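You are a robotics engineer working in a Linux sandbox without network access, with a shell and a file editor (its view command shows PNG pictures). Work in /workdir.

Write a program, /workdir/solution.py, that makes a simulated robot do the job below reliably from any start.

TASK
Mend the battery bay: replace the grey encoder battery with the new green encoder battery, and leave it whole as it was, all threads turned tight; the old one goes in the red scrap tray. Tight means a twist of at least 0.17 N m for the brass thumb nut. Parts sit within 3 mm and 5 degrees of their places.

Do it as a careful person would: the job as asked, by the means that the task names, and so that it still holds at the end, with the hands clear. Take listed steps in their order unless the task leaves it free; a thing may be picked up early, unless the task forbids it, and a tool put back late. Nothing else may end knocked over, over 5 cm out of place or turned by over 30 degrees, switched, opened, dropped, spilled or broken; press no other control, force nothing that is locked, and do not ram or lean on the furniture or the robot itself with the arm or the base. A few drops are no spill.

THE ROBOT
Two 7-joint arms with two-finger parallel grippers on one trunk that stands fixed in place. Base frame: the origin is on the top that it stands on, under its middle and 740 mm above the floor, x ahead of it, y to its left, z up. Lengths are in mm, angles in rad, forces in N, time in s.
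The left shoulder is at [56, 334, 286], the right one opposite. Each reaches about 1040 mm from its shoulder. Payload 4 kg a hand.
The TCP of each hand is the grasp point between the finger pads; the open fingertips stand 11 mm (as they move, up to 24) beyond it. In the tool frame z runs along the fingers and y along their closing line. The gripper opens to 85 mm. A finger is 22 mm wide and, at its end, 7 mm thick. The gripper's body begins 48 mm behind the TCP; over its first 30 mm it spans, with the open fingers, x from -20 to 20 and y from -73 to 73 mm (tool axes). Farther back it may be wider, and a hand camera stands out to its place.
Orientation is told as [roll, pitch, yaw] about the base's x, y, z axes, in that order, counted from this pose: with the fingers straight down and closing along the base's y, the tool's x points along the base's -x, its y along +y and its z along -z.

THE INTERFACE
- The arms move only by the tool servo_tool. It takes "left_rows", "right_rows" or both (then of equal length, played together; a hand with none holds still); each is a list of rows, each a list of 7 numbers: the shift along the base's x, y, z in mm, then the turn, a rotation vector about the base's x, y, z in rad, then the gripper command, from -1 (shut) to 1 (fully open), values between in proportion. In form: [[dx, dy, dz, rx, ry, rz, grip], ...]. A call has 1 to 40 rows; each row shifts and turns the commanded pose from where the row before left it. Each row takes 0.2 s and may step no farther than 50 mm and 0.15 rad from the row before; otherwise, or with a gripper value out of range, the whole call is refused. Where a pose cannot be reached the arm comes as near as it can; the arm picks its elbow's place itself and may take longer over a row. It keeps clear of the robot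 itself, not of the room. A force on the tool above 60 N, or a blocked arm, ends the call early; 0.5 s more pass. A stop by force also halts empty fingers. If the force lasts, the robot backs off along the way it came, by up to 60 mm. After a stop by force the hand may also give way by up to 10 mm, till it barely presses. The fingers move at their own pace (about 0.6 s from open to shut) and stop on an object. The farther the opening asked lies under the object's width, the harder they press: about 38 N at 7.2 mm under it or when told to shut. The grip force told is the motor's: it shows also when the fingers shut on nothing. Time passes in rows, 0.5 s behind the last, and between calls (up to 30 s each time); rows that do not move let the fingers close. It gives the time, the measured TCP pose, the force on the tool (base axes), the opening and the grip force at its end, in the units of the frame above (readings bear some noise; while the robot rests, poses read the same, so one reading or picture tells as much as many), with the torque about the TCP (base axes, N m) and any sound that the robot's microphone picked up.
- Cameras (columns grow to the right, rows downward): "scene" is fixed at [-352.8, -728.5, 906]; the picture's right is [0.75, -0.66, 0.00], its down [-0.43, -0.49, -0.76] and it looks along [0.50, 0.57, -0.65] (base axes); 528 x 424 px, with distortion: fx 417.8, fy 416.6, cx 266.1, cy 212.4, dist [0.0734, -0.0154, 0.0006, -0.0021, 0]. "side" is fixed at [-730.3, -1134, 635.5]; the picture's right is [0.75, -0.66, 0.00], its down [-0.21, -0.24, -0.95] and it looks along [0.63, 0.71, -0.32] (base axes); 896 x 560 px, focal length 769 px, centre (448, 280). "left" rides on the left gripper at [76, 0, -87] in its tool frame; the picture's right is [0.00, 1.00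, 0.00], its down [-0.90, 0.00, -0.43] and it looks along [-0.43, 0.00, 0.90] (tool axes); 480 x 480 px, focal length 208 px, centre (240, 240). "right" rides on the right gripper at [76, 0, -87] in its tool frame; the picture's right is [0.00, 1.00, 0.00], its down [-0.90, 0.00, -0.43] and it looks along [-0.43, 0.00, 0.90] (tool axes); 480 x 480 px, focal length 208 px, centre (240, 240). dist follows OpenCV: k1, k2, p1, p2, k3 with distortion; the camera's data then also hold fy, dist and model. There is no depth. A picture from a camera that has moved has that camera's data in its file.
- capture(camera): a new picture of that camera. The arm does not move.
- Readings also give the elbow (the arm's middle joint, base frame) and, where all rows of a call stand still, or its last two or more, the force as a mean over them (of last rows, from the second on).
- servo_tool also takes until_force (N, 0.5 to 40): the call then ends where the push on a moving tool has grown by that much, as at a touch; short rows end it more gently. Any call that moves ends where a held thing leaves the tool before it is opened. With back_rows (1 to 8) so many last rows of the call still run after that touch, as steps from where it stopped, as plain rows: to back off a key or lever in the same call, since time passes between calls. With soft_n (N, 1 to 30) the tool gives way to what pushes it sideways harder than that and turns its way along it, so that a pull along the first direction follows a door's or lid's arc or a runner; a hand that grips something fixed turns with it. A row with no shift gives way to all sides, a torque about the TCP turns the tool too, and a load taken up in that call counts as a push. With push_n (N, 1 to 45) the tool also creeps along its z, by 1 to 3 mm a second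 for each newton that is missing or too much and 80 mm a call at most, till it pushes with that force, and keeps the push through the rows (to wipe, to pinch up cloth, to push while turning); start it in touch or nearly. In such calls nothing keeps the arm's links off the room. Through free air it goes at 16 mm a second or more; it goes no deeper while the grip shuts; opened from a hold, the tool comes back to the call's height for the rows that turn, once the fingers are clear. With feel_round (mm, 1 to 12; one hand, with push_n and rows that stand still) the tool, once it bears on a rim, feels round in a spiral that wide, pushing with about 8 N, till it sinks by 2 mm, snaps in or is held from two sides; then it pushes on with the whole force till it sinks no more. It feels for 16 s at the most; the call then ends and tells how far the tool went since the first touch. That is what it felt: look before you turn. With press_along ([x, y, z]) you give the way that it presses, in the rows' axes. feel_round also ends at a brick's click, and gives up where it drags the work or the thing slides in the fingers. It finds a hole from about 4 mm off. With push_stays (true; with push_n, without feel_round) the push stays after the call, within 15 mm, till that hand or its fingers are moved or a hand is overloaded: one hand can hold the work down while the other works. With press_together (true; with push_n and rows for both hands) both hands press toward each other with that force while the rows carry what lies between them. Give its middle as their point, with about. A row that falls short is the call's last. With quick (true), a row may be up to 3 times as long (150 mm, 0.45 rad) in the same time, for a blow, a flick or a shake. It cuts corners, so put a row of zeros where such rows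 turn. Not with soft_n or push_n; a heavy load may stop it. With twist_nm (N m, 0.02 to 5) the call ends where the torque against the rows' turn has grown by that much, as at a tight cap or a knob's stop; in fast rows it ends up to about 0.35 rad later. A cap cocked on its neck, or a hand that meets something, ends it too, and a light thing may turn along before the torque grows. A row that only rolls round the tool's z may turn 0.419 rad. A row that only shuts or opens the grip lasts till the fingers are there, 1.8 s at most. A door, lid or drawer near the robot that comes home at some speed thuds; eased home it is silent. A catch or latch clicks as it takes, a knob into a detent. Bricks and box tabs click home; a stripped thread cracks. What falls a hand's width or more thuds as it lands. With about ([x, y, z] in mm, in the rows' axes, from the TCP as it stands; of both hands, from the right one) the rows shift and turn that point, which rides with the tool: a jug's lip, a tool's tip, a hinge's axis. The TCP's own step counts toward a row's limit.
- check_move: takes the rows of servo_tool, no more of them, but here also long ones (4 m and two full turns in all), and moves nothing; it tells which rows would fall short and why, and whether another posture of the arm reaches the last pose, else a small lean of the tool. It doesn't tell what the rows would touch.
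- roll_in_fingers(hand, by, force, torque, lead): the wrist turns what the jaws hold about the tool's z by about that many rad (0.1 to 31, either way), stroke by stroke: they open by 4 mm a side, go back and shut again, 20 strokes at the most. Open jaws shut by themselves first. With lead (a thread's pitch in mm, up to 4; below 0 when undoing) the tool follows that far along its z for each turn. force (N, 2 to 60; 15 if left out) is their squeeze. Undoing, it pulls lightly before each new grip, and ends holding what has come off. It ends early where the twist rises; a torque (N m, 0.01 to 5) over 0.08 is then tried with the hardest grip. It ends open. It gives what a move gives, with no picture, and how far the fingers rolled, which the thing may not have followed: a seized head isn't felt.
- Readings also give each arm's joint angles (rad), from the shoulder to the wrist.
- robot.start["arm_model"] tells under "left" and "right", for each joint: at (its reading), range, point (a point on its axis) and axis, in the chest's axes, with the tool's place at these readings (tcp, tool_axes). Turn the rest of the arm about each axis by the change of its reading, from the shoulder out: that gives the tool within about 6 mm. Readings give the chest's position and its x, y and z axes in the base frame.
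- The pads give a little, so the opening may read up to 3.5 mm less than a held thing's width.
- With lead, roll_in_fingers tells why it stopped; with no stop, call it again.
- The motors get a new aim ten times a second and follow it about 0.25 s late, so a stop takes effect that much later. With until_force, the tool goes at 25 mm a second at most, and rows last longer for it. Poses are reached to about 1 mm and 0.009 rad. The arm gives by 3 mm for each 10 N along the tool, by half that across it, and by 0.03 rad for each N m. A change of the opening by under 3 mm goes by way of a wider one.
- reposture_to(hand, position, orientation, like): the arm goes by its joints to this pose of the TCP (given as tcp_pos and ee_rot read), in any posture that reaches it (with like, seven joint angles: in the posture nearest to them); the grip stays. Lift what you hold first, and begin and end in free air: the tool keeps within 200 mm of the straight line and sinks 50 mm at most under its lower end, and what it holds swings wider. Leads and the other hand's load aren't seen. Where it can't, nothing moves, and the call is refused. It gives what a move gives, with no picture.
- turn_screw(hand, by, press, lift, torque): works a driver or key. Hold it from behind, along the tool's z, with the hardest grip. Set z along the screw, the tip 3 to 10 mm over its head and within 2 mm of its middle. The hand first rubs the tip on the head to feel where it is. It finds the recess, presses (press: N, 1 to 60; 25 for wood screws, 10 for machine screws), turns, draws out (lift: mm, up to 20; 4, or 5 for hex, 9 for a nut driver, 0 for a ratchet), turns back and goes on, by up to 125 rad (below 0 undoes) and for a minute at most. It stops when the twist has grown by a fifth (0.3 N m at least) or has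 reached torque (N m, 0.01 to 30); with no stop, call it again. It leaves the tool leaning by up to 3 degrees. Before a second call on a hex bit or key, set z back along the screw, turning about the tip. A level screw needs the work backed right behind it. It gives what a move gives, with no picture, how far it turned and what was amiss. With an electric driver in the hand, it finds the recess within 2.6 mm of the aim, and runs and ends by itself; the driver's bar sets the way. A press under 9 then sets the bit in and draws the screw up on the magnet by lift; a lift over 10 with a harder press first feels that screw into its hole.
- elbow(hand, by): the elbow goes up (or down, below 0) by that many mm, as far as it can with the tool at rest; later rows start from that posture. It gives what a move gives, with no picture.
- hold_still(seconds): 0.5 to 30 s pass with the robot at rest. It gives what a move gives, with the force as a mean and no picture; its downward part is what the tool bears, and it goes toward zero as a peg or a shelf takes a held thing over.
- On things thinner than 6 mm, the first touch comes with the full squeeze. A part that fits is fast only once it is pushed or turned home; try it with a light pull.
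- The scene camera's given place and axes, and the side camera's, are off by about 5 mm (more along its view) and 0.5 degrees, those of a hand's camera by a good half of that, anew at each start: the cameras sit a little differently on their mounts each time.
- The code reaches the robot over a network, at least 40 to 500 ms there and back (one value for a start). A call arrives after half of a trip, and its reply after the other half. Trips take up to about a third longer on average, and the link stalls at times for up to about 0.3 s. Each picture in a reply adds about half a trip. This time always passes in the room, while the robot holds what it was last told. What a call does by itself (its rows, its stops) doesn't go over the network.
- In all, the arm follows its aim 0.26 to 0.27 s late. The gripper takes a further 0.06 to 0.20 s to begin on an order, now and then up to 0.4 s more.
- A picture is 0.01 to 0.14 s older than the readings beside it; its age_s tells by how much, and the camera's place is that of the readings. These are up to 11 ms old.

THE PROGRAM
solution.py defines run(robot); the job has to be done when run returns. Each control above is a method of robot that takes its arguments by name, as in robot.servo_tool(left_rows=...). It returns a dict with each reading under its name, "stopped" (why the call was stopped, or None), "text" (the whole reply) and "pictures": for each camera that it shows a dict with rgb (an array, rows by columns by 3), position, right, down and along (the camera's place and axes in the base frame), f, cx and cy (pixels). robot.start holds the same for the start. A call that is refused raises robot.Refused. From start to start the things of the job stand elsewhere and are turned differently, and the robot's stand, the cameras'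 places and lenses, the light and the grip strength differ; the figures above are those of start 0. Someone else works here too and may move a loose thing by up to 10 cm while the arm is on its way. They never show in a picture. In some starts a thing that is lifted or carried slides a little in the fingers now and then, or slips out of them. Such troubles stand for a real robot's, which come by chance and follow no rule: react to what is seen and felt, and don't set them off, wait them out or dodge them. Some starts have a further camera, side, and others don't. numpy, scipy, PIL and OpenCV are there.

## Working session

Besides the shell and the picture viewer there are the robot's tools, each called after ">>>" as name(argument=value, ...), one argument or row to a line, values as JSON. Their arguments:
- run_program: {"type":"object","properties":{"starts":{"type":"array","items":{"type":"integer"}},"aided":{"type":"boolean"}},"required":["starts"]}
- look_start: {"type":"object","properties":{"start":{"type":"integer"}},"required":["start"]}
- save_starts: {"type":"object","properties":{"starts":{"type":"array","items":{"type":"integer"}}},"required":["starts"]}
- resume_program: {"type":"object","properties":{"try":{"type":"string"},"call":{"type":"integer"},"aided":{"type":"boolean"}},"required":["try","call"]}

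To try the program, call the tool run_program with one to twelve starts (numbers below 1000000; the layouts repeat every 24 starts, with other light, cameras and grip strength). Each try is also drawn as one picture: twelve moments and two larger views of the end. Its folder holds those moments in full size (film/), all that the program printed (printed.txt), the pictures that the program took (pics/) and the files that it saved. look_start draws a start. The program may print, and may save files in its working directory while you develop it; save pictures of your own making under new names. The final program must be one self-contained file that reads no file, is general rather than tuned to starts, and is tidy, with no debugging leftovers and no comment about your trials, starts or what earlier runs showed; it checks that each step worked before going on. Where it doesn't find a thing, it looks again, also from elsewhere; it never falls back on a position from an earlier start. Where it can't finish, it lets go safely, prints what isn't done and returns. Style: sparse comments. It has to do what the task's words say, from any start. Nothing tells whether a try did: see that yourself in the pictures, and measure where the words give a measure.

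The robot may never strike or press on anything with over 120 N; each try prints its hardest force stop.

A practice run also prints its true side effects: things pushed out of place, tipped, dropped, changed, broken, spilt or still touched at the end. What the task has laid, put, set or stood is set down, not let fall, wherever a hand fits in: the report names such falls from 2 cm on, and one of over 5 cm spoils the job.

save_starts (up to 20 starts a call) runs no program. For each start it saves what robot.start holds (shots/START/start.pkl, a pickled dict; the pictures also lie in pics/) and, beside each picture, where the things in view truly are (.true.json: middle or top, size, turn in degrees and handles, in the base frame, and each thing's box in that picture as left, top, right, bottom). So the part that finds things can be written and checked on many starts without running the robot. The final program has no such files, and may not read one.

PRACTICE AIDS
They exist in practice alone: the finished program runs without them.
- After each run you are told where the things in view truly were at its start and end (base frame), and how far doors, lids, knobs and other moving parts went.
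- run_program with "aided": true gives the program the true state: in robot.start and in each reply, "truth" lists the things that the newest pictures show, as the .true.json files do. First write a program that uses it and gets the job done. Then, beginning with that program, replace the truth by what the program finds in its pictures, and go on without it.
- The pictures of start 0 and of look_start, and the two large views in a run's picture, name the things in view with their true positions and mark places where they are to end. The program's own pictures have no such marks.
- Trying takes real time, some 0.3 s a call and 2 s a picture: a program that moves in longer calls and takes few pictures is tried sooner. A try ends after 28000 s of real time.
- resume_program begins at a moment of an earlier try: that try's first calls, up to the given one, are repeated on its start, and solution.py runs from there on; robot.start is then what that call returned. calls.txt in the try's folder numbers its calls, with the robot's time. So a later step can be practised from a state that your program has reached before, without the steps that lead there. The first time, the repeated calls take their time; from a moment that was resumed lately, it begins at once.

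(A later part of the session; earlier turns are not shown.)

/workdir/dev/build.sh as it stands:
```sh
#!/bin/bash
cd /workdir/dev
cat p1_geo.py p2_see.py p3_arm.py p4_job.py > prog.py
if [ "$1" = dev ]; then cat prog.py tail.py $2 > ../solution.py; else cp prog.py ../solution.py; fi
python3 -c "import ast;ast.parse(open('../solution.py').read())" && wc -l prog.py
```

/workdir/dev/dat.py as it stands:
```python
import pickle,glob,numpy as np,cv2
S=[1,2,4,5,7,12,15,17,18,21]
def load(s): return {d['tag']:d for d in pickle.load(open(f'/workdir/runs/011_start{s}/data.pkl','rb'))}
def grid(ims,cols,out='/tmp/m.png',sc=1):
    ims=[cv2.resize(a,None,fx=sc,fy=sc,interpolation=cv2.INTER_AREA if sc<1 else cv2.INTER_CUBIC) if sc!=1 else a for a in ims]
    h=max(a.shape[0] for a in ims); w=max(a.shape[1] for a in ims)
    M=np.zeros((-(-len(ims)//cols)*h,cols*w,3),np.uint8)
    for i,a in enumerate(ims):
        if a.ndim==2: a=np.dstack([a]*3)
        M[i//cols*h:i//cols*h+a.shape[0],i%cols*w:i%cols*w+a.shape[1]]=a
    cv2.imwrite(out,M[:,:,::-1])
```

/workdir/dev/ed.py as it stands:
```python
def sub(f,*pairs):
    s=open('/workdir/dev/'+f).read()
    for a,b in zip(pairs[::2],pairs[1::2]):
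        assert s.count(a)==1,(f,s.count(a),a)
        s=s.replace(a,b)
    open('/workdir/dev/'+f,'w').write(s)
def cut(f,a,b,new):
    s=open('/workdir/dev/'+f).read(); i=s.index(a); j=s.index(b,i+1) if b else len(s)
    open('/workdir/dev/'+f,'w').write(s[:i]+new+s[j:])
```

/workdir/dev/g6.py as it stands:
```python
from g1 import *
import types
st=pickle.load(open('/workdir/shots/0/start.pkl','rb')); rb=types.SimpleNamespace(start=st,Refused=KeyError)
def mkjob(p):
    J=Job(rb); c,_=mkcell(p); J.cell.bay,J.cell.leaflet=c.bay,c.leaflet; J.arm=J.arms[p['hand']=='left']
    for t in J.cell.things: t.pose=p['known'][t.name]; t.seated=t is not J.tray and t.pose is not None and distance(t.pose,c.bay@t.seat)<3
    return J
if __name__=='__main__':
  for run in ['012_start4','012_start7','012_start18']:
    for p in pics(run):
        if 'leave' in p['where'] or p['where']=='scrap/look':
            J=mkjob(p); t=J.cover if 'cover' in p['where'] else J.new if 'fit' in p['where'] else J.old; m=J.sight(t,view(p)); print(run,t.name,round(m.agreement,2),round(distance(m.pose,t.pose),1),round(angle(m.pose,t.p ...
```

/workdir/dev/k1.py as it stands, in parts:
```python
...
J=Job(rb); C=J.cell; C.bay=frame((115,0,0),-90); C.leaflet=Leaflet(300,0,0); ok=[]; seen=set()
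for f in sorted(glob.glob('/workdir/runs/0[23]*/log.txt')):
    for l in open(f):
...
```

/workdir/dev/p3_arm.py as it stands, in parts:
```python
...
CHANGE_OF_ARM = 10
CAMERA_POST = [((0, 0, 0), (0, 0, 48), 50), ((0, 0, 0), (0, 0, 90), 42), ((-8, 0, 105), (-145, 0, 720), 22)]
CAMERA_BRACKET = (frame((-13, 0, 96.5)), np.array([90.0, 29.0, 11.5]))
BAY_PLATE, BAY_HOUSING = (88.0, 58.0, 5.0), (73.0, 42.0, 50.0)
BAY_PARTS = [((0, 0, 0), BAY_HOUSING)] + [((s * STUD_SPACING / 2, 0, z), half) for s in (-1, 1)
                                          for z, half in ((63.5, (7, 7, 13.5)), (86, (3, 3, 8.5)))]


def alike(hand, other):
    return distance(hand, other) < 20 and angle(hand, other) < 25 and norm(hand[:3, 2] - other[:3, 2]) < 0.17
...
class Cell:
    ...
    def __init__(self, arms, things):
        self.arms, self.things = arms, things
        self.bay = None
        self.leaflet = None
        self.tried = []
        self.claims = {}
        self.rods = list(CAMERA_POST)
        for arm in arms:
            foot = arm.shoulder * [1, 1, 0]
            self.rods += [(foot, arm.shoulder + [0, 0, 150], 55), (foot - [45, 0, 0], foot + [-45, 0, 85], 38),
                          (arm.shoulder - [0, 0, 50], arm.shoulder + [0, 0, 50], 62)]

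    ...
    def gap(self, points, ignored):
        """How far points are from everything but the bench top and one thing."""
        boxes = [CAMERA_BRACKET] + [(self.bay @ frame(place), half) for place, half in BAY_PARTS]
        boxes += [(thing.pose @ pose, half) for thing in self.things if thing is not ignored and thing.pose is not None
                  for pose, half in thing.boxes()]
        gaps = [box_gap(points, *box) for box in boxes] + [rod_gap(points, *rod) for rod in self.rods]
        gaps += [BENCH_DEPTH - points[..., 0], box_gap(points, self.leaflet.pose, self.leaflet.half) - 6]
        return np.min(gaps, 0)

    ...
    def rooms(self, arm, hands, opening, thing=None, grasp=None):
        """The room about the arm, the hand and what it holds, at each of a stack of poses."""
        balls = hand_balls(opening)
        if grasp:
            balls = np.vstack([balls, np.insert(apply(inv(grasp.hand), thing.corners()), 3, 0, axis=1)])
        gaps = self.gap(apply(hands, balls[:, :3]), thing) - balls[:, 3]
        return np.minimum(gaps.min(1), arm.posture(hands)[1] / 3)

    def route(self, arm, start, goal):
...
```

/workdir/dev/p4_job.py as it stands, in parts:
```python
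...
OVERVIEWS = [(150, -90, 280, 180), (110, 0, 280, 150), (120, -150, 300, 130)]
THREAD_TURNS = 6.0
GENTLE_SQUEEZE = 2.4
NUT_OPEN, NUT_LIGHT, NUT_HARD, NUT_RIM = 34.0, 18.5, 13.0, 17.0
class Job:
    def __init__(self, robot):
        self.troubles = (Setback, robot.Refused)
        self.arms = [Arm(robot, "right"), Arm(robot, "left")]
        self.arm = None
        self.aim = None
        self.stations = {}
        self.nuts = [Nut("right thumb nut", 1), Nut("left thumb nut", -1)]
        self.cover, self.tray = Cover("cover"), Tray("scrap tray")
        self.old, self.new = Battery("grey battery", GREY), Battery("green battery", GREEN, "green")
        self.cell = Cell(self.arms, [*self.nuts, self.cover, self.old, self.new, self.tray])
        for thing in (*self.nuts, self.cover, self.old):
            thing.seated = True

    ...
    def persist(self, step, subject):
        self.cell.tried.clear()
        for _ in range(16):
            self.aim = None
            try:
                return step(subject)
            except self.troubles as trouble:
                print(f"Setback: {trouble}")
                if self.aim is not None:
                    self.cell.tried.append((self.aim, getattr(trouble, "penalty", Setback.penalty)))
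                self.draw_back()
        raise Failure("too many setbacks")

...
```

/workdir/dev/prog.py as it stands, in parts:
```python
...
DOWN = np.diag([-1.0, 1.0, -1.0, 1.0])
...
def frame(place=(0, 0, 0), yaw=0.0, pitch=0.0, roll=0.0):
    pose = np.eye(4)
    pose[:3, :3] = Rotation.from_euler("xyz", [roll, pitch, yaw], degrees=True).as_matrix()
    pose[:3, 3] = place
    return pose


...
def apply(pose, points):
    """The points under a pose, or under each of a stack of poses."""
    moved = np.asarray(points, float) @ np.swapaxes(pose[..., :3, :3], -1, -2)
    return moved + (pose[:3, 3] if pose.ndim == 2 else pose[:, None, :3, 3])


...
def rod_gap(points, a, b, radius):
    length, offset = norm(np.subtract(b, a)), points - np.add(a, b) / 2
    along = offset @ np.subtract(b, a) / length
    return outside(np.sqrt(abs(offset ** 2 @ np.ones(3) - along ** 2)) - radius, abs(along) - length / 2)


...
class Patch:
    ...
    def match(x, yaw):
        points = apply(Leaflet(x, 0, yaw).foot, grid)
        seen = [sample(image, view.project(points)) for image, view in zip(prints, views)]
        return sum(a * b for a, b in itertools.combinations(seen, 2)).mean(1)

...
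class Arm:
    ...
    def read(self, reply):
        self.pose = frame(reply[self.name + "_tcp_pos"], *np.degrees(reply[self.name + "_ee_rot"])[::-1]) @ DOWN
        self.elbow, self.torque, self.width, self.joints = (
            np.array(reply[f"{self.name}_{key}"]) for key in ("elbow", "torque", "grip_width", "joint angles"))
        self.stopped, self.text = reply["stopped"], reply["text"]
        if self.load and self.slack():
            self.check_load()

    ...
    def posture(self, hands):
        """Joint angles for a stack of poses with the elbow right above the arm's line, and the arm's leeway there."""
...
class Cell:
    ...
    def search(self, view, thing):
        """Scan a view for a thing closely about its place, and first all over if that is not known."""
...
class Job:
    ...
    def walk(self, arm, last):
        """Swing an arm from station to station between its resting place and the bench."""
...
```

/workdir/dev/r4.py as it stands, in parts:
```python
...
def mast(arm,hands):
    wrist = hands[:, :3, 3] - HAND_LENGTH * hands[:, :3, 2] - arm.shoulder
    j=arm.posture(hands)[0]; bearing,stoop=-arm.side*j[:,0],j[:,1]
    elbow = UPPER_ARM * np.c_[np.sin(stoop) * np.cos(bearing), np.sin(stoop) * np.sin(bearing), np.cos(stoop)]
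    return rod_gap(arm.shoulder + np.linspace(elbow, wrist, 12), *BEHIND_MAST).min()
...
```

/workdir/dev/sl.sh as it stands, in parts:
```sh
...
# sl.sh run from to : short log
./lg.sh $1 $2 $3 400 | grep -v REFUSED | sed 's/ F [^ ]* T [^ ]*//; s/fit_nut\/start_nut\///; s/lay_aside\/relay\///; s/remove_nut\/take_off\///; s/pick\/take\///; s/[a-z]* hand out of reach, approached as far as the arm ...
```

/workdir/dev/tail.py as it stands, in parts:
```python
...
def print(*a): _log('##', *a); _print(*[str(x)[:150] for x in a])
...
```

View /workdir/runs/033_start2/film.png

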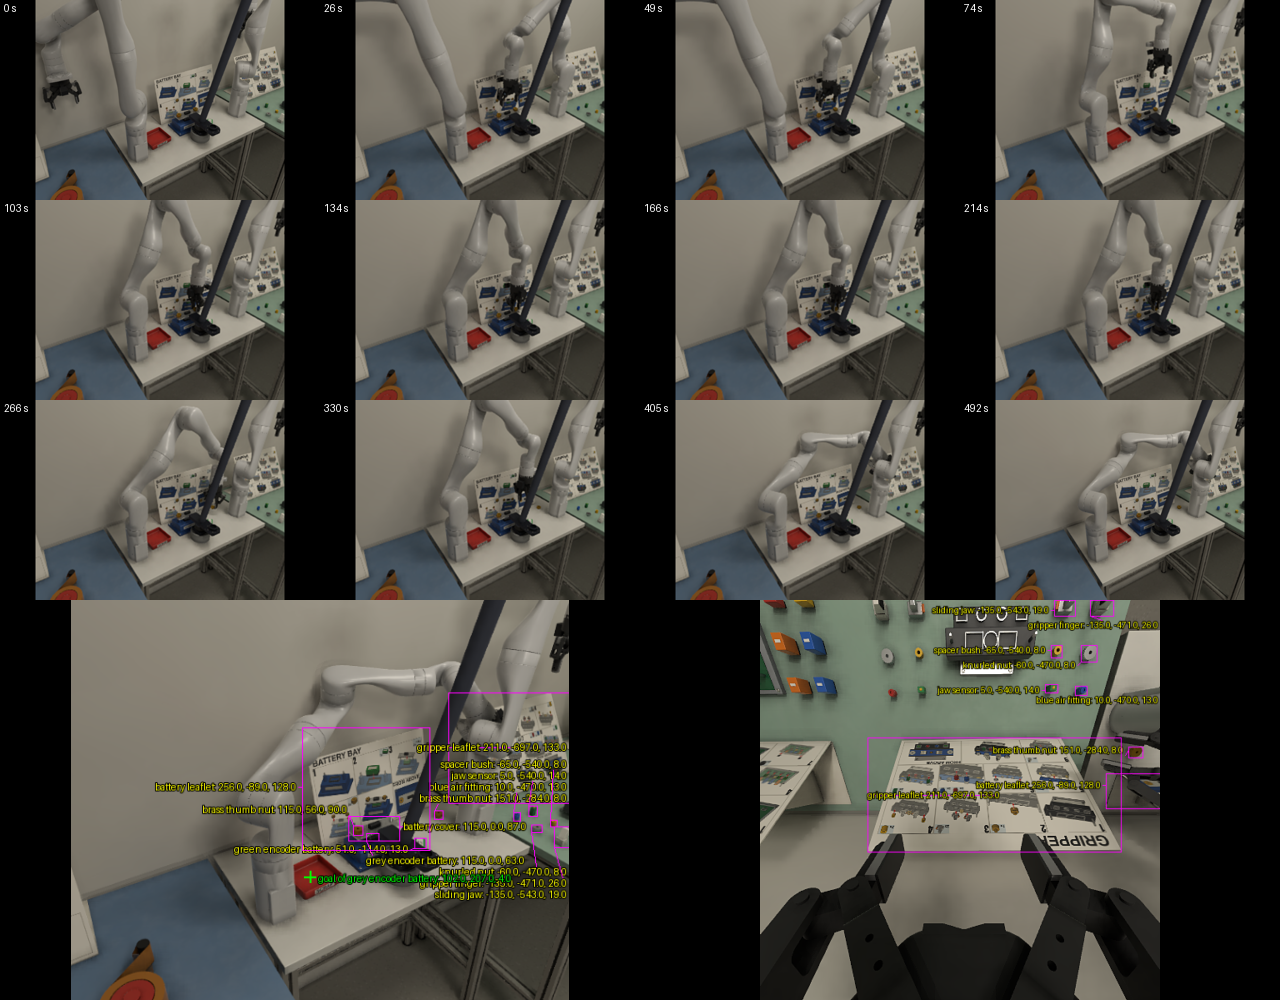

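```bash
cd /workdir/dev; cat > c4.py <<'E'
from g6 import *
import re
J=Job(rb); seen=set()
B=np.array([(0,50,-42,79),(0,-50,-42,79),(46,0,-108,103)]+[(0,0,z,113) for z in np.linspace(-93,-310,9)])
for f in sorted(glob.glob('/workdir/runs/0[23]*/log.txt')):
    if int(f.split('/')[3][:3])<25: continue
    prev=None; k=0
    for l in open(f):
        m=re.match(r"(\d+) t\d+ ([LR]) (\S+) p (\S+) r (\S+) q (\S+) e(\S+)",l)
        if not m: continue
        q=eval(m[6]); jump=prev is not None and prev[0]==m[2] and abs(q[0]-prev[1])>0.55 and abs(q[0])>0.6 and not re.search('stroke|swing|start_nut |fit_nut |tighten|survey|walk',m[3]+' '); prev=m[2],q[0]
        if 'out of reach' in l or jump:
            h=frame(eval(m[4]),*eval(m[5])[::-1])@DOWN; key=(f,tuple((h[:3,3]/15).round()))
            if key in seen or k>3: continue
            seen.add(key); k+=1; P=apply(h,B[:,:3]); a=J.arms[m[2]=='L']
            g=[norm(P[:,:2]-b.shoulder[:2],axis=1)-B[:,3] for b in (a,J.arms[m[2]!='L'])]; mast=rod_gap(P,(-8,0,105),(-145,0,720),0)-B[:,3]
            print(f.split('/')[3].replace('start',''),m[1],m[2],'/'.join(m[3].split('/')[-2:]),h[:3,3].round(),np.round(eval(m[5])),m[6],'own',[round(g[0].min()),int(g[0].argmin())],'oth',[round(g[1].min()),int(g[1].argmin())],'mast',[round(mast.min()),int(mast.argmin())],'lee',np.round(a.posture(h[None])[1][0]),'JUMP'*jump,re.sub(r'.*arm can: ','',l)[:70].strip() if 'out of reach' in l else '')
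E
python3 c4.py
```

```text
027_10 209 L move/_sv [ 129. -223.  153.] [  0.   0. 120.] -0.0,0.0,1.1,-0.4 own [444, 3] oth [7, 0] mast [164, 3] lee 111.0  row 8 (row 8: the arm would meet the other arm; short by 4.0 mm and 0.
028_0 216 L _drop/touch [ 80. 130. 104.] [ -1.   2. 136.] -1.4,1.0,0.8,-2.0 own [84, 11] oth [329, 2] mast [32, 0] lee -inf JUMP row 13 (row 13: joint 4 at its end (1 is at the shoulder); short by 6.
028_1 210 L glide/move [ 73. 167. 152.] [-0. -0. 10.] -0.5,-0.1,0.7,1.6 own [35, 0] oth [369, 1] mast [70, 2] lee -inf  row 7 (row 7: joint 4 at its end (1 is at the shoulder); short by 27.0
028_10 213 L glide/move [ 62. 170. 151.] [0. 0. 7.] -0.7,-0.1,0.7,1.6 own [31, 0] oth [371, 1] mast [71, 2] lee -inf JUMP row 7 (row 7: joint 4 at its end (1 is at the shoulder); short by 7.0
028_12 215 L glide/move [110. 176. 152.] [ 0.  0. 54.] -0.6,-0.1,0.7,1.1 own [46, 0] oth [367, 2] mast [82, 2] lee -inf  row 7 (row 7: joint 4 at its end (1 is at the shoulder); short by 28.0
028_12 233 L glide/move [110. 171. 152.] [ 0. -0. 54.] -0.2,-0.0,0.7,1.0 own [51, 0] oth [361, 2] mast [79, 2] lee -inf  row 6 (row 6: joint 4 at its end (1 is at the shoulder); short by 5.0
028_15 206 L _drop/touch [ 74. 157. 136.] [ -0.   0. 148.] -0.1,0.0,0.6,-0.9 own [58, 1] oth [362, 2] mast [55, 0] lee -inf  row 4 (row 4: joint 4 at its end (1 is at the shoulder); short by 3.0
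028_18 215 L _drop/touch [156. 174. 126.] [ 0. -0. 34.] -1.1,0.3,0.6,1.2 own [54, 0] oth [379, 2] mast [108, 2] lee -inf JUMP row 6 (row 6: joint 4 at its end (1 is at the shoulder); short by 3.0
028_19 208 L _drop/touch [ 88. 127.  90.] [ -0.   0. 118.] -1.5,1.1,0.9,-1.7 own [92, 3] oth [316, 2] mast [38, 0] lee -inf JUMP row 14 (row 14: joint 4 at its end (1 is at the shoulder); short by 6.
028_5 207 L _drop/touch [177. 164.  88.] [ 1. -1. 24.] -1.4,1.1,0.8,0.4 own [76, 0] oth [376, 2] mast [110, 2] lee -inf JUMP 
028_7 313 L glide/move [ 79. -61. 152.] [ -0.  -8. -23.] 0.0,0.2,0.8,1.8 own [261, 11] oth [147, 1] mast [-31, 2] lee 131.0  row 4 (row 4: the arm would meet the robot's body; short by 23.0 mm an
030_1 219 L descend/move [  83. -241.   74.] [ 22. -19. -70.] -0.0,0.7,0.9,2.0 own [411, 2] oth [-7, 3] mast [77, 11] lee 71.0  row 2 (row 2: the arm would meet the robot's body; short by 4.0 mm and
030_1 230 L descend/touch [  86. -240.   65.] [ 22. -20. -72.] -0.0,0.8,0.8,2.0 own [408, 2] oth [-5, 3] mast [71, 11] lee 71.0  row 5 (row 5: the arm would meet the robot's body; short by 3.0 mm and
030_1 239 L descend/move [  97. -243.   44.] [ 22. -22. -72.] -0.0,0.9,0.7,1.9 own [403, 11] oth [-6, 3] mast [62, 11] lee 72.0  row 1 (row 1: the arm would meet the robot's body; short by 4.0 mm and
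030_2 228 L rise/move [  90. -229.   67.] [  -0.    0. -139.] 0.0,-0.0,0.9,-2.2 own [431, 2] oth [-10, 11] mast [124, 1] lee 128.0  row 3 (row 3: the arm would meet the other arm; short by 16.0 mm and 0
030_2 229 L rise/move [  90. -229.   70.] [  -0.    0. -139.] 0.0,-0.0,0.9,-2.2 own [431, 2] oth [-10, 11] mast [124, 1] lee 128.0  row 1 (row 1: the arm would meet the other arm; short by 14.0 mm and 0
031_3 480 L move/_sv [  46. -247.  103.] [  0. -15. -75.] -0.1,0.2,0.6,2.6 own [389, 11] oth [-5, 3] mast [83, 2] lee 137.0  row 11 (row 11: the arm would meet the other arm; short by 5.0 mm and
031_5 469 L move/_sv [ 170. -280.  152.] [  -0.   -0. -174.] 0.0,-0.0,1.3,-1.5 own [491, 1] oth [8, 3] mast [219, 1] lee 87.0  row 4 (row 4: the arm would meet the other arm; short by 6.0 mm and 0.
031_5 649 L move/_sv [  14. -206.  148.] [   0.   45. -149.] -0.5,0.9,2.0,-2.6 own [439, 1] oth [2, 0] mast [100, 1] lee 19.0  row 11 (row 11: the arm would meet the robot's body; short by 5.0 mm a
033_0 162 L glide/move [ -60. -287.  152.] [ 0.  0. -0.] -0.1,0.1,1.3,1.3 own [501, 0] oth [14, 11] mast [160, 0] lee 97.0  row 13 (row 13: the arm would meet the other arm; short by 26.0 mm and
033_0 199 L glide/move [ -48. -318.  154.] [ -0. -13. -30.] -0.5,0.6,1.3,1.6 own [523, 11] oth [15, 3] mast [171, 11] lee 67.0  row 3 (row 3: the arm would meet the other arm; short by 23.0 mm and 0
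033_2 154 L descend/move [ 190. -412.  117.] [-11. -20. -57.] -1.3,1.3,1.1,2.2 own [522, 11] oth [3, 2] mast [274, 11] lee 76.0 JUMP 
033_2 155 L rise/move [ 118. -486.  207.] [  17.  -41. -125.] -1.4,1.5,0.9,3.1 own [501, 11] oth [-29, 7] mast [247, 11] lee 95.0  row 1 (row 1: joint 7 at its end (1 is at the shoulder); short by 9.0
033_3 355 L glide/move [ 139. -263.  152.] [  -0.   -9. -165.] -0.1,-0.1,1.2,-1.6 own [469, 1] oth [3, 3] mast [185, 1] lee 82.0  row 1 (row 1: the arm would meet the other arm; short by 14.0 mm and 0
033_3 393 L glide/move [ 116. -250.  152.] [   0.  -12. -150.] -0.1,-0.2,1.0,-1.8 own [446, 11] oth [2, 3] mast [158, 1] lee 90.0  row 2 (row 2: the arm would meet the other arm; short by 11.0 mm and 0
033_3 476 L glide/move [ 157. -323.  153.] [   0.  -12. -169.] -0.1,-0.2,1.4,-1.5 own [531, 1] oth [4, 3] mast [247, 1] lee 58.0  row 2 (row 2: the arm would meet the other arm; short by 17.0 mm and 0
033_4 255 L take/move [ 182. -246.  151.] [0. 0. 0.] -0.0,0.0,1.2,1.8 own [461, 0] oth [10, 2] mast [199, 2] lee 83.0  row 1 (row 1: the arm would meet the other arm; short by 5.0 mm and 0.
033_5 260 L descend/move [ 148. -360.   31.] [   0.  -15. -166.] -0.0,-0.2,1.2,-1.5 own [566, 1] oth [2, 3] mast [268, 1] lee 50.0  row 1 (row 1: the arm would meet the robot's body; short by 3.0 mm and
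033_8 186 R glide/move [-25. 262. 152.] [ 0.  0. 12.] -0.1,0.1,1.2,1.6 own [469, 1] oth [-4, 3] mast [134, 1] lee 118.0  row 11 (row 11: the arm would meet the other arm; short by 30.0 mm and
033_8 454 R glide/move [138. 261. 153.] [  0.  -8. 165.] -0.0,-0.1,1.2,-1.6 own [467, 0] oth [3, 3] mast [183, 0] lee 83.0  row 1 (row 1: the arm would meet the other arm; short by 19.0 mm and 0
033_8 474 R glide/move [163. 274. 152.] [  0.  -0. 179.] 0.0,-0.0,1.2,-1.4 own [484, 0] oth [5, 3] mast [212, 0] lee 91.0  row 3 (row 3: the arm would meet the other arm; short by 5.0 mm and 0.
```

```bash
cd /workdir/dev; for r in 1 9 5 4 7; do echo == $r; grep -E "PIC|sight right|##" ../runs/033_start$r/log.txt | sed 's/ \(cov\|gre\|red\|scr\)\[[^ ]*//g; s/ bra\[115,56,90\][^ ]*//; s/^\([0-9]*\) .*\/\([a-z_]*\)\/look PIC/\1 \2/' | awk '/^[0-9]/{printf "\n%s",$0; next} /sight/{sub(/.*nut/,""); printf " %s",$0; next} {printf " %s", substr($0,1,3) substr($0,length($0)-12)}' | tr -s ' ' | grep -B2 -E "it was|thumb nut|way down" | grep -v '^--' | cut -c1-130 | head -44; done
```

```text
== 1
179 look_round bra[168,-137,8]y99.0t0 0.98 [ 168.2 -136.8 8. ] -0.0 up [0. 0. 1.] 2.2s
182 confirm bra[168,-137,8]y99.0t0 0.98 [ 168.6 -137.1 8. ] -0.0 up [0. 0. 1.] 1.0s
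184 confirm bra[70,-122,8]y100.0t0 0.95 [ 77.6 -123.7 8. ] -0.0 up [0. 0. 1.] 0.4s ## where it was
188 confirm bra[70,-122,8]y100.0t0 0.96 [ 71.4 -121.8 8. ] 171.0 up [ 0. 0. -1.] 1.6s ## where it was
193 confirm bra[70,-122,8]y100.0t0 0.98 [ 68.8 -121.8 8. ] 2.0 up [0. 0. 1.] 1.8s ## where it was
== 9
206 set_down bra[283,-269,8]y142.0t0 0.97 [ 283.5 -268.7 8. ] 60.0 up [0. 0. 1.] 0.8s
210 look_round bra[283,-269,8]y142.0t0 0.82 [ 281. -266.6 8. ] -165.8 up [ 0. 0. -1.] 2.2s
218 confirm bra[283,-269,8]y142.0t0 1.12 [ 282. -268.1 8. ] 2.6 up [0. 0. 1.] 1.8s ## where it was
246 set_down bra[146,-209,8]y82.0t0 0.95 [ 146.9 -209.5 8. ] -60.0 up [0. 0. 1.] 0.8s
251 confirm bra[146,-209,8]y82.0t0 0.88 [ 145.4 -209.2 8. ] -60.0 up [0. 0. 1.] 1.5s
253 confirm bra[146,-209,8]y82.0t0 0.69 [ 152.6 -208.9 12.5] 1.6 up [0.5 0.9 0. ] 2.0s ## where it was
258 confirm bra[146,-209,8]y82.0t0 0.98 [ 146.7 -209.3 8. ] -60.0 up [0. 0. 1.] 2.0s ## where it was
== 5
275 set_down bra[165,56,90]y-90.0t0 bra[118,-205,8]y119.0t0 0.87 [ 116.8 -205.8 8. ] 30.0 up [0. 0. 1.] 0.8s
279 confirm bra[165,56,90]y-90.0t0 bra[118,-205,8]y119.0t0 0.68 [ 116.5 -204.4 8. ] 30.0 up [0. 0. 1.] 1.3s
281 confirm bra[165,56,90]y-90.0t0 bra[118,-205,8]y119.0t0 0.69 [ 123.5 -202.5 12.5] 28.5 up [1. 0. 0.] 2.0s ## where it was
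286 confirm bra[165,56,90]y-90.0t0 bra[118,-205,8]y119.0t0 0.98 [ 118.7 -204.5 8. ] 30.0 up [0. 0. 1.] 1.8s ## where it was
== 4
134 set_down bra[123,-271,8]y-12.0t0 0.95 [ 121.6 -271.7 8. ] -106.0 up [0. 0. 1.] 0.0s
138 look_round bra[123,-271,8]y-12.0t0 0.77 [ 122.9 -262.5 12.5] -88.6 up [-1. -0.3 0. ] 1.6s
142 confirm bra[123,-271,8]y-12.0t0 0.89 [ 121.3 -270.9 8. ] -106.0 up [0. 0. 1.] 0.5s ## where it was
== 7
136 look_round bra[206,-283,8]y92.0t0 0.96 [ 205.6 -282.4 8. ] -0.0 up [0. 0. 1.] 1.5s
139 confirm bra[206,-283,8]y92.0t0 0.74 [ 205.3 -284.6 8. ] -0.0 up [0. 0. 1.] 1.4s
141 confirm bra[203,-225,8]y91.0t0 0.95 [ 202.4 -225.5 8. ] -0.0 up [0. 0. 1.] 0.5s ## where it was
145 confirm bra[203,-225,8]y91.0t0 0.98 [ 202.8 -225.3 8. ] 177.7 up [ 0. 0. -1.] 1.7s ## where it was
147 confirm bra[203,-225,8]y91.0t0 0.96 [ 202.6 -225.3 8. ] 2.0 up [0. 0. 1.] 1.7s ## where it was
170 confirm bra[117,-172,12]y152.0t90 0.96 [ 117. -172.5 12.5] -116.1 up [ 0. -1. 0.] 1.5s ## [ 158. -102.] ## f the fingers
180 look_round bra[175,-116,11]y-78.0t50 0.89 [ 173.5 -113.1 12.5] -118.1 up [ 0. -1. 0.] 3.2s
190 confirm bra[175,-116,11]y-78.0t50 0.76 [ 173.7 -114.2 12.5] -132.6 up [ 0. -1. 0.] 1.5s ## where it was
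203 confirm bra[175,-116,11]y-78.0t50 0.67 [ 173.4 -113.9 12.5] -133.5 up [ 0. -1. 0.] 2.4s
205 confirm bra[175,-116,11]y-78.0t50 0.84 [ 173.4 -113.8 12.5] -130.4 up [ 0. -1. 0.] 2.2s ## ght thumb nut
224 confirm bra[179,-115,11]y-62.0t49 0.69 [ 179. -115.7 12.5] 110.5 up [ 0. -1. 0.] 0.9s ## where it was ## no deposit 3
233 confirm bra[179,-115,11]y-62.0t49 0.86 [ 177.5 -115. 12.5] -98.7 up [ 0. -1. 0.] 1.3s ## where it was
238 confirm bra[179,-115,11]y-62.0t49 0.67 [ 177.1 -114.9 12.5] -95.9 up [ 0. -1. 0.] 2.3s
241 confirm bra[179,-115,11]y-62.0t49 0.54 [ 176.8 -115. 12.5] -95.6 up [ 0. -1. 0.] 2.6s ## ght thumb nut
252 confirm bra[178,-116,11]y-38.0t50 0.93 [ 179.3 -114.2 8. ] 113.2 up [ 0. 0. -1.] 0.8s ## where it was
254 confirm bra[178,-116,11]y-38.0t50 0.95 [ 179.4 -114.5 8. ] 113.6 up [ 0. 0. -1.] 1.2s
256 confirm bra[178,-116,11]y-38.0t50 0.93 [ 178.3 -114.9 8. ] 2.0 up [0. 0. 1.] 2.6s ## where it was
259 confirm bra[178,-116,11]y-38.0t50 0.93 [ 179.1 -114.4 8. ] -179.5 up [ 0. 0. -1.] 2.2s ## where it was
261 confirm bra[178,-116,11]y-38.0t50 0.93 [ 178.9 -114.4 8. ] 179.9 up [ 0. 0. -1.] 2.1s
263 confirm bra[178,-116,11]y-38.0t50 0.9 [ 178.5 -114.7 8. ] 14.0 up [0. 0. 1.] 2.3s ## where it was
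267 confirm bra[178,-116,11]y-38.0t50 0.94 [ 179. -113.9 8. ] 14.0 up [0. 0. 1.] 2.6s
270 confirm bra[178,-116,11]y-38.0t50 0.77 [ 179.3 -114.6 8. ] 14.0 up [0. 0. 1.] 2.7s ## heir way down
277 confirm bra[178,-116,11]y-38.0t50 0.92 [ 175.1 -115.4 12.5] 65.2 up [-0.6 -0.8 0. ] 1.1s ## where it was
286 confirm bra[178,-116,11]y-38.0t50 0.69 [ 175.9 -117.2 12.5] 86.5 up [-0.6 -0.8 0. ] 1.4s ## where it was
297 confirm bra[178,-116,11]y-38.0t50 0.97 [ 179. -114.2 8. ] 34.0 up [0. 0. 1.] 2.0s ## where it was
302 confirm bra[178,-116,11]y-38.0t50 0.97 [ 177.9 -114.2 8. ] 34.0 up [0. 0. 1.] 2.2s
305 confirm bra[178,-116,11]y-38.0t50 0.89 [ 178.7 -114.5 8. ] 34.0 up [0. 0. 1.] 1.9s ## ght thumb nut
318 confirm bra[177,-113,12]y4.0t90 0.77 [ 174.7 -111.5 12.5] 90.5 up [-0.6 -0.8 0. ] 1.0s ## where it was
388 set_down bra[166,133,12]y60.0t90 0.93 [164.9 134.1 12.5] 149.9 up [-0.5 -0.9 0. ] 0.6s
394 confirm bra[166,133,12]y60.0t90 0.94 [164.6 134.3 12.5] 151.3 up [-0.5 -0.9 0. ] 1.3s
396 confirm bra[166,133,12]y60.0t90 0.85 [163. 136.7 12.5] -83.1 up [-0.5 -0.9 0. ] 2.4s ## where it was
409 confirm bra[166,133,12]y60.0t90 0.82 [165.1 134.6 12.5] 151.7 up [-0.5 -0.9 0. ] 2.1s ## where it was
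```

```bash
cd /workdir/dev; export OMP_NUM_THREADS=1; cat t17.py; sed -n 1,40p t6.py | cut -c1-220; (python3 t17.py 1 60 > /tmp/t17_old.txt 2>&1 &) ; python3 t13.py 1 60 new > /tmp/t13_old.txt 2>&1; sleep 5; tail -n 8 /tmp/t17_old.txt /tmp/t13_old.txt | cut -c1-200
```

```text
# mover MC on the real layouts
from t6 import *
import collections
rng=np.random.default_rng(int(sys.argv[1])); tot=collections.Counter(); t00=time.time()
for s in list(S)[int(sys.argv[1])%2::2]:
    D=load(s); T={t['name']:t for x in D.values() for t in x['truth']}; L=T['battery leaflet']; g=T['green encoder battery']; tr=T['red scrap tray']; bx=T['battery cover']['centre'][0]
    J=Job(rb); C=J.cell; C.bay=frame((bx,0,0),-90); C.leaflet=Leaflet(L['centre'][0]-60+L['centre'][1]*np.tan(np.radians(L['yaw']+90)),L['centre'][1],L['yaw']+90)
    J.new.pose=frame((*g['centre'][:2],12.5),g['yaw']); J.tray.pose=frame((*tr['top'][:2],12.5),tr['yaw']); arm=J.arms[1]
    for o in [J.cover]+J.nuts:
        o.seated=False
        for a,cr in itertools.product(J.arms[::-1],(False,True)):
            if o.pose is None: o.pose=C.choose_target(a,o,o.plain_grasp(a.side),upright((0,0,0),180),C.spots(o,Thing.layings[0],cr))[1]
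    for t in [J.new,J.cover]+J.nuts:
        home=t.pose; n=0
        for _ in range(60):
            a=rng.uniform(0,7); t.pose=slid(home,*(rng.uniform(57,100)*np.array([np.cos(a),np.sin(a)])),0); pl=t.pose[:3,3]; h=heading(t.pose)
            P=apply(t.pose,t.corners())
            if min(C.gap(P,t).min(),box_gap(P,C.bay,BAY_PLATE).min())<0 or not on_bench(pl): continue
            n+=1; out=[]
            for hop in range(4):
                if C.choose_grasp(t,J.seats(t,range(0,360,30) if t in J.nuts else [0]),arm): out.append('SEAT'); break
                for cr in (False,True):
                    Sp=C.spots(t,t.layings[0],cr); p=C.choose_grasp(t,Sp,arm)
                    if p: break
                else: out.append('STUCK'); break
                a2,g=p; P=C.choose_target(a2,t,g,g.at(t.pose),Sp)[1]; out.append(f'{a2.name[0]}{"C"*cr}{d(g.at(t.pose))}>{d(P@g.hand)}'); t.pose=P
            tot[t.name[-5:],out[-1][:5]]+=1
            if out[-1]!='SEAT': print(s,bx,t.name,pl.round(),round(h),'leaf',round(float(box_gap(pl,C.leaflet.pose,C.leaflet.half))),*out[:2],flush=True)
            if n==int(sys.argv[2]): break
        t.pose=C.bay@t.seat; t.seated=True
    if time.time()-t00>500: break
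print(s,tot)
# offline planner test
import pickle,types,time,json,glob,sys
from prog import *
from dat import S,load
st=pickle.load(open('/workdir/shots/0/start.pkl','rb')); rb=types.SimpleNamespace(start=st,Refused=KeyError)
def d(P): return f"({P[0,3]:.0f},{P[1,3]:.0f} h{heading(P):.0f} l{lean(P):.0f})"
def sim(bx,g,gy,tr,ty,lf):
    J=Job(rb); C=J.cell; C.bay=frame((bx,0,0),-90); C.leaflet=Leaflet(*lf)
    for t in C.things:
        if t.seated: t.pose=C.bay@t.seat
    J.new.pose=frame((*g,12.5),gy); J.tray.pose=frame((*tr,12.5),ty); arm=J.arms[1]; out=[]; t0=time.time()
    def tf(t,T,seat=False):
        nonlocal arm
        p=C.choose_grasp(t,T,arm)
        if not p: out.append(t.name[:5]+':NONE'); return False
        arm,gr=p; c,P=C.choose_target(arm,t,gr,t.pose@gr.hand,T)
        out.append(f"{t.name[:5]}:{arm.name[0]}"+('' if t.seated or (seat and t is not J.new) else d(t.pose@gr.hand))+'>'+(f'h{heading(P@gr.hand):.0f}' if seat else d(P@gr.hand))); t.pose=P; t.seated=seat; return True
    for t in J.nuts:
        gr=t.plain_grasp(arm.side); c,P=C.choose_target(arm,t,gr,upright((0,0,0),180),C.spots(t,Thing.layings[0])); t.pose=P; t.seated=False; out.append('N'+d(P@gr.hand))
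    tf(J.cover,C.spots(J.cover,Thing.layings[0]))
    tf(J.old,J.in_tray(J.old))
    for t,y in ((J.new,[0]),(J.cover,[0,180]),(J.nuts[0],range(0,360,30)),(J.nuts[1],range(0,360,30))):
        for k in range(3):
            if tf(t,J.seats(t,y),True) or not tf(t,C.spots(t,Thing.layings[0])): break
    print(bx,g,gy,*out,f'{time.time()-t0:.0f}s')
if __name__=='__main__':
  for s in S:
    D=load(s); T={t['name']:t for x in D.values() for t in x['truth']}; L=T['battery leaflet']; g=T['green encoder battery']; t=T['red scrap tray']
    print(s,end=' '); sim(T['battery cover']['centre'][0],g['centre'][:2],g['yaw'],t['top'][:2],t['yaw'],(L['centre'][0]-60+L['centre'][1]*np.tan(np.radians(L['yaw']+90)),L['centre'][1],L['yaw']+90))
==> /tmp/t17_old.txt <==
2 115.0 left thumb nut [ 171. -301.    8.] 60 leaf 28 STUCK
2 115.0 left thumb nut [ 169. -309.    8.] 60 leaf 30 STUCK
12 115.0 right thumb nut [ 282. -281.    8.] 0 leaf 36 STUCK

==> /tmp/t13_old.txt <==
115 U [ 130. -148.    0.] leaf 84 l(130,-148 h51 l0)>4(131,-128 h120 l0) l(137,-138 h120 l30)>2(118,-136 h-150 l45) l(131,-128 h120 l0)>2(115,-128 h-60 l0) l(102,-136 h-150 l45)>0(102,-136 h30 l45) SE
Counter({('SEAT', 2): 21, ('SEAT', 1): 19, ('SEAT', 3): 14, ('SEAT', 4): 5, ('SEAT', 5): 1})
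```

```bash
cd /workdir/dev; export OMP_NUM_THREADS=1; python3 t6.py > /tmp/t6_old.txt; python3 - <<'E'
from ed import *
sub('p3_arm.py','''CAMERA_POST = [((0, 0, 0), (0, 0, 48), 50), ((0, 0, 0), (0, 0, 90), 42), ((-8, 0, 105), (-145, 0, 720), 22)]
''','''CAMERA_POST = [((0, 0, 0), (0, 0, 48), 50), ((0, 0, 0), (0, 0, 90), 42)]
CAMERA_MAST = ((-8, 0, 105), (-145, 0, 720), 22)
''','''                                          for z, half in ((63.5, (7, 7, 13.5)), (86, (3, 3, 8.5)))]
''','''                                          for z, half in ((63.5, (7, 7, 13.5)), (86, (3, 3, 8.5)))]
# Balls about the hand that the robot's controller keeps clear of its own body.
BERTH = np.array([(0, -50, -42, 27), (0, 50, -42, 27), (46, 0, -108, 51)] + [(0, 0, -z, 60) for z in range(93, 320, 44)])
''','''        self.rods = list(CAMERA_POST)
''','''        self.body = [CAMERA_MAST]
''','''            self.rods += [(foot''','''            self.body += [(foot''',
'''for rod in self.rods]''','''for rod in CAMERA_POST + self.body]''',
'''        return np.minimum(gaps.min(1), arm.posture(hands)[1] / 3)
''','''        berths = np.hstack([rod_gap(apply(hands, BERTH[:, :3]), *rod) - BERTH[:, 3] for rod in self.body])
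        return np.min([gaps.min(1), 3 * berths.min(1), arm.posture(hands)[1] / 3], 0)
''')
sub('p4_job.py','for _ in range(16):','for _ in range(SETBACKS_PER_STEP):','THREAD_TURNS = 6.0\n','SETBACKS_PER_STEP = 28\nTHREAD_TURNS = 6.0\n')
E
./build.sh dev; python3 t6.py > /tmp/t6_new.txt; python3 - <<'E'
import re
for a,b in zip(open('/tmp/t6_old.txt'),open('/tmp/t6_new.txt')):
    A,B=(re.split(r' (?=N\(|[a-z ]{5}:|\d+s)',x.strip()) for x in (a,b))
    if A[:-1]!=B[:-1]: print(A[0],[x for x in A if x not in B],'=>',[x for x in B if x not in A])
E
cat /tmp/t17_old.txt | tail -n 3
```

```text
1719 prog.py
12 115.0 right thumb nut [ 280. -275.    8.] 0 leaf 30 STUCK
12 115.0 right thumb nut [ 283. -266.    8.] 0 leaf 21 STUCK
12 115.0 right thumb nut [ 273. -267.    8.] 0 leaf 21 STUCK
```

```bash
cd /workdir/dev; export OMP_NUM_THREADS=1; pkill -f t17.py; mkdir -p /tmp/o5; cp t17.py t6.py dat.py t13.py old5/prog.py /tmp/o5/; (cd /tmp/o5; python3 t17.py 2 14 > /tmp/t17_old.txt 2>&1 &) ; python3 t17.py 2 14 > /tmp/t17_new.txt 2>&1; sleep 3; tail -n 25 /tmp/t17_old.txt /tmp/t17_new.txt | cut -c1-200
```

```text
==> /tmp/t17_old.txt <==
Traceback (most recent call last):
  File "/tmp/o5/t17.py", line 2, in <module>
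    from t6 import *
  File "/tmp/o5/t6.py", line 3, in <module>
    from prog import *
ModuleNotFoundError: No module named 'prog'

==> /tmp/t17_new.txt <==
18 Counter({('b nut', 'SEAT'): 140, ('cover', 'SEAT'): 66, ('ttery', 'SEAT'): 63})cp: cannot stat 'old5/prog.py': No such file or directory
```

```bash
cd /workdir/dev; export OMP_NUM_THREADS=1; ls old5; (timeout 500 python3 t13.py 3 150 nut > /tmp/t13_new.txt 2>&1 &) ; timeout 520 python3 t17.py 1 14 > /tmp/t17_new.txt 2>&1; sleep 3; tail -n 25 /tmp/t13_new.txt /tmp/t17_new.txt | cut -c1-150
```

```text
p1_geo.py
p2_see.py
p3_arm.py
p4_job.py
==> /tmp/t13_new.txt <==

==> /tmp/t17_new.txt <==
2 115.0 left thumb nut [ 123. -304.    8.] 60 leaf 75 STUCK
2 115.0 left thumb nut [ 128. -320.    8.] 60 leaf 70 STUCK
2 115.0 left thumb nut [ 133. -305.    8.] 60 leaf 65 STUCK
12 115.0 right thumb nut [ 276. -275.    8.] 0 leaf 30 STUCK
12 115.0 right thumb nut [ 279. -265.    8.] 0 leaf 20 STUCK
12 115.0 right thumb nut [ 290. -280.    8.] 0 leaf 35 STUCK
21 115.0 left thumb nut [ 283. -274.    8.] 0 leaf 33 STUCK
21 115.0 left thumb nut [ 131. -375.    8.] 0 leaf 159 STUCK
21 Counter({('b nut', 'SEAT'): 132, ('cover', 'SEAT'): 63, ('ttery', 'SEAT'): 50, ('b nut', 'STUCK'): 8})
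```

```bash
cd /workdir/dev; export OMP_NUM_THREADS=1; cat m1.py | cut -c1-200; timeout 300 python3 m1.py 2>&1 | cut -c1-110 | tail -n 60; grep -E "^(2|12|21) " /tmp/t6_new.txt | cut -c1-200;  cut -d' ' -f1,6-11 /tmp/t6_new.txt | tr '\n' ';'
```

```text
import glob,re,numpy as np
for f in sorted(glob.glob('/workdir/runs/0[123]*/log.txt')):
    last={}; 
    for l in open(f):
        if 'PIC' in l and 'confirm' in l or 'PIC' in l:
            T=re.findall(r'(cov|gre|bra|scr)\[(-?\d+),(-?\d+),(\d+)\]y(-?[\d.]+)',l); cur={}
            for k,x,y,z,a in T: cur.setdefault(k,[]).append((int(x),int(y),int(z),float(a)))
            if 'confirm' in l or 'set_down' in l:
                for k in cur:
                    if k in last and len(last[k])==len(cur[k]):
                        for a,b in zip(last[k],cur[k]):
                            dd=np.hypot(a[0]-b[0],a[1]-b[1])
                            if a[2]==b[2]<15 and dd>22 and not moved: print(f.split('/')[3],k,a,b,round(dd))
            last=cur; moved=False
        elif 'release' in l or 'slipped' in l: moved=True
012_start18 gre (109, -195, 13, 143.0) (130, -248, 13, 147.0) 57
015_start1 gre (7, -244, 13, -95.0) (102, -230, 13, -99.0) 96
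015_start9 bra (36, -127, 8, 90.0) (-24, -80, 8, 91.0) 76
019_start18 bra (85, -129, 8, 142.0) (107, -195, 8, 142.0) 70
019_start18 bra (107, -195, 8, 142.0) (116, -222, 8, 141.0) 28
019_start4 bra (131, -207, 8, 91.0) (74, -192, 8, 91.0) 59
021_start24 gre (43, -235, 13, -67.0) (60, -160, 13, -66.0) 77
022_start35 gre (42, -136, 13, -105.0) (-1, -131, 13, -106.0) 43
022_start35 gre (-1, -131, 13, -106.0) (-48, -125, 13, -107.0) 47
025_start3 bra (112, -129, 8, 52.0) (34, -159, 8, 53.0) 84
026_start43 gre (112, -187, 13, -163.0) (158, -242, 13, -166.0) 72
026_start43 gre (158, -242, 13, -166.0) (173, -259, 13, -165.0) 23
026_start45 bra (130, -209, 8, 94.0) (161, -295, 8, 94.0) 91
027_start1 gre (7, -244, 13, -95.0) (-70, -246, 13, -94.0) 77
027_start4 gre (88, -133, 13, 97.0) (83, -232, 13, 101.0) 99
029_start15 cov (104, -177, 10, -173.0) (37, -189, 10, -172.0) 68
030_start2 cov (56, -211, 10, 38.0) (34, -274, 10, 39.0) 67
031_start3 gre (78, -121, 13, -112.0) (48, -127, 13, -113.0) 31
032_start58 bra (132, -225, 8, 152.0) (148, -147, 8, 153.0) 80
032_start63 bra (23, -127, 8, 94.0) (10, -211, 8, 92.0) 85
032_start67 cov (100, -127, 10, 180.0) (135, -179, 10, -179.0) 63
032_start69 cov (100, -143, 10, 0.0) (29, -122, 10, 0.0) 74
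033_start1 bra (168, -137, 8, 99.0) (70, -122, 8, 100.0) 99
033_start7 bra (206, -283, 8, 92.0) (203, -225, 8, 91.0) 58
2 115.0 [51.0, -114.0] 137.0 N(115,-160 h-180 l0) N(67,-192 h-150 l0) cover:r>(211,256 h-90 l0) grey :r>(102,207 h155 l0) green:l(51,-114 h47 l0)>h-180 cover:r>h-90 right:l>h-0 left :l>h-150 3s
12 115.0 [168.0, -117.0] 9.0 N(83,-144 h-180 l0) N(131,-192 h-180 l0) cover:l>(35,-160 h120 l0) grey :r>(84,177 h3 l0) green:l(168,-117 h99 l0)>h-0 cover:l>h90 right:l>h30 left :l>h-0 3s
21 115.0 [189.0, -48.0] -89.0 N(99,-144 h-180 l0) N(131,-208 h-180 l0) cover:l>(35,-160 h120 l0) grey :r>(60,178 h-174 l0) green:r(189,-48 h1 l0)>h-0 cover:l>h90 right:l>h30 left :l>h-180 2s
1 N(99,-144 h-180 l0) N(131,-208 h-180 l0);2 N(115,-160 h-180 l0) N(67,-192 h-150 l0);4 N(131,-208 h-180 l0) N(147,-144 h150 l0);5 N(117,-144 h-180 l0) N(53,-128 h-180 l0);7 N(99,-144 h-180 l0) N(131,-208 h-180 l0);12 N(83,-144 h-180 l0) N(131,-192 h-180 l0);15 N(133,-144 h-180 l0) N(69,-176 h-180 l0);17 N(67,-144 h-180 l0) N(115,-112 h90 l0);18 N(149,-144 h-180 l0) N(69,-128 h-180 l0);21 N(99,-144 h-180 l0) N(131,-208 h-180 l0);
```

```bash
cd /workdir/dev; cat > lint.py <<'E'
import ast,re,collections
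s=open('/workdir/dev/prog.py').read(); t=ast.parse(s)
for i,l in enumerate(s.split('\n'),1):
    if len(l)>120 or l!=l.rstrip(): print('long',i,len(l),l[:60])
W=collections.Counter(re.findall(r'[A-Za-z_]\w*',s))
loads=collections.Counter([n.id for n in ast.walk(t) if isinstance(n,ast.Name) and isinstance(n.ctx,ast.Load)]+[n.attr for n in ast.walk(t) if isinstance(n,ast.Attribute) and isinstance(n.ctx,ast.Load)])
for n in ast.walk(t):
    names=[]
    if isinstance(n,(ast.FunctionDef,ast.ClassDef)): names=[n.name]
    if isinstance(n,(ast.Import,ast.ImportFrom)): names=[a.asname or a.name for a in n.names]
    if isinstance(n,ast.Name) and isinstance(n.ctx,ast.Store): names=[n.id]
    if isinstance(n,ast.Attribute) and isinstance(n.ctx,ast.Store): names=[n.attr]
    for x in names:
        if not loads[x] and x not in('_','run','__init__'): print('unused',x,n.lineno)
    if isinstance(n,ast.FunctionDef):
        L={m.id for m in ast.walk(n) if isinstance(m,ast.Name) and isinstance(m.ctx,ast.Load)}
        for x in {m.id for m in ast.walk(n) if isinstance(m,ast.Name) and isinstance(m.ctx,ast.Store)}|{a.arg for a in n.args.args}:
            if x not in L and x not in('_','self'): print('unused local',n.name,x)
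print([l.strip() for l in s.split('\n') if '#' in l and '-----' not in l])
E
python3 lint.py
```

```text
long 988 121 BERTH = np.array([(0, -50, -42, 27), (0, 50, -42, 27), (46, 
unused local spin grasp
['# A hand that leans sideways on a straight wrist throws the elbow out.', "# Balls about the hand that the robot's controller keeps clear of its own body.", '# The camera cannot check an edgewise grasp, so the thing is sought anew if that one fails.']
```

```bash
cd /workdir/dev; python3 - <<'E'
from ed import *
sub('p3_arm.py','''BERTH = np.array([(0, -50, -42, 27), (0, 50, -42, 27), (46, 0, -108, 51)] + [(0, 0, -z, 60) for z in range(93, 320, 44)])
''','''BERTH = np.array([(0, -50, -42, 27), (0, 50, -42, 27), (46, 0, -108, 51)]
                 + [(0, 0, z, 60) for z in range(-93, -320, -44)])
''')
sub('p4_job.py','        self.arm = None\n','        self.arm = self.arms[-1]\n')
E
./build.sh dev; python3 lint.py; mkdir -p old6; cp p?_*.py old6/
```

```text
1720 prog.py
unused local spin grasp
['# A hand that leans sideways on a straight wrist throws the elbow out.', "# Balls about the hand that the robot's controller keeps clear of its own body.", '# The camera cannot check an edgewise grasp, so the thing is sought anew if that one fails.']
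```

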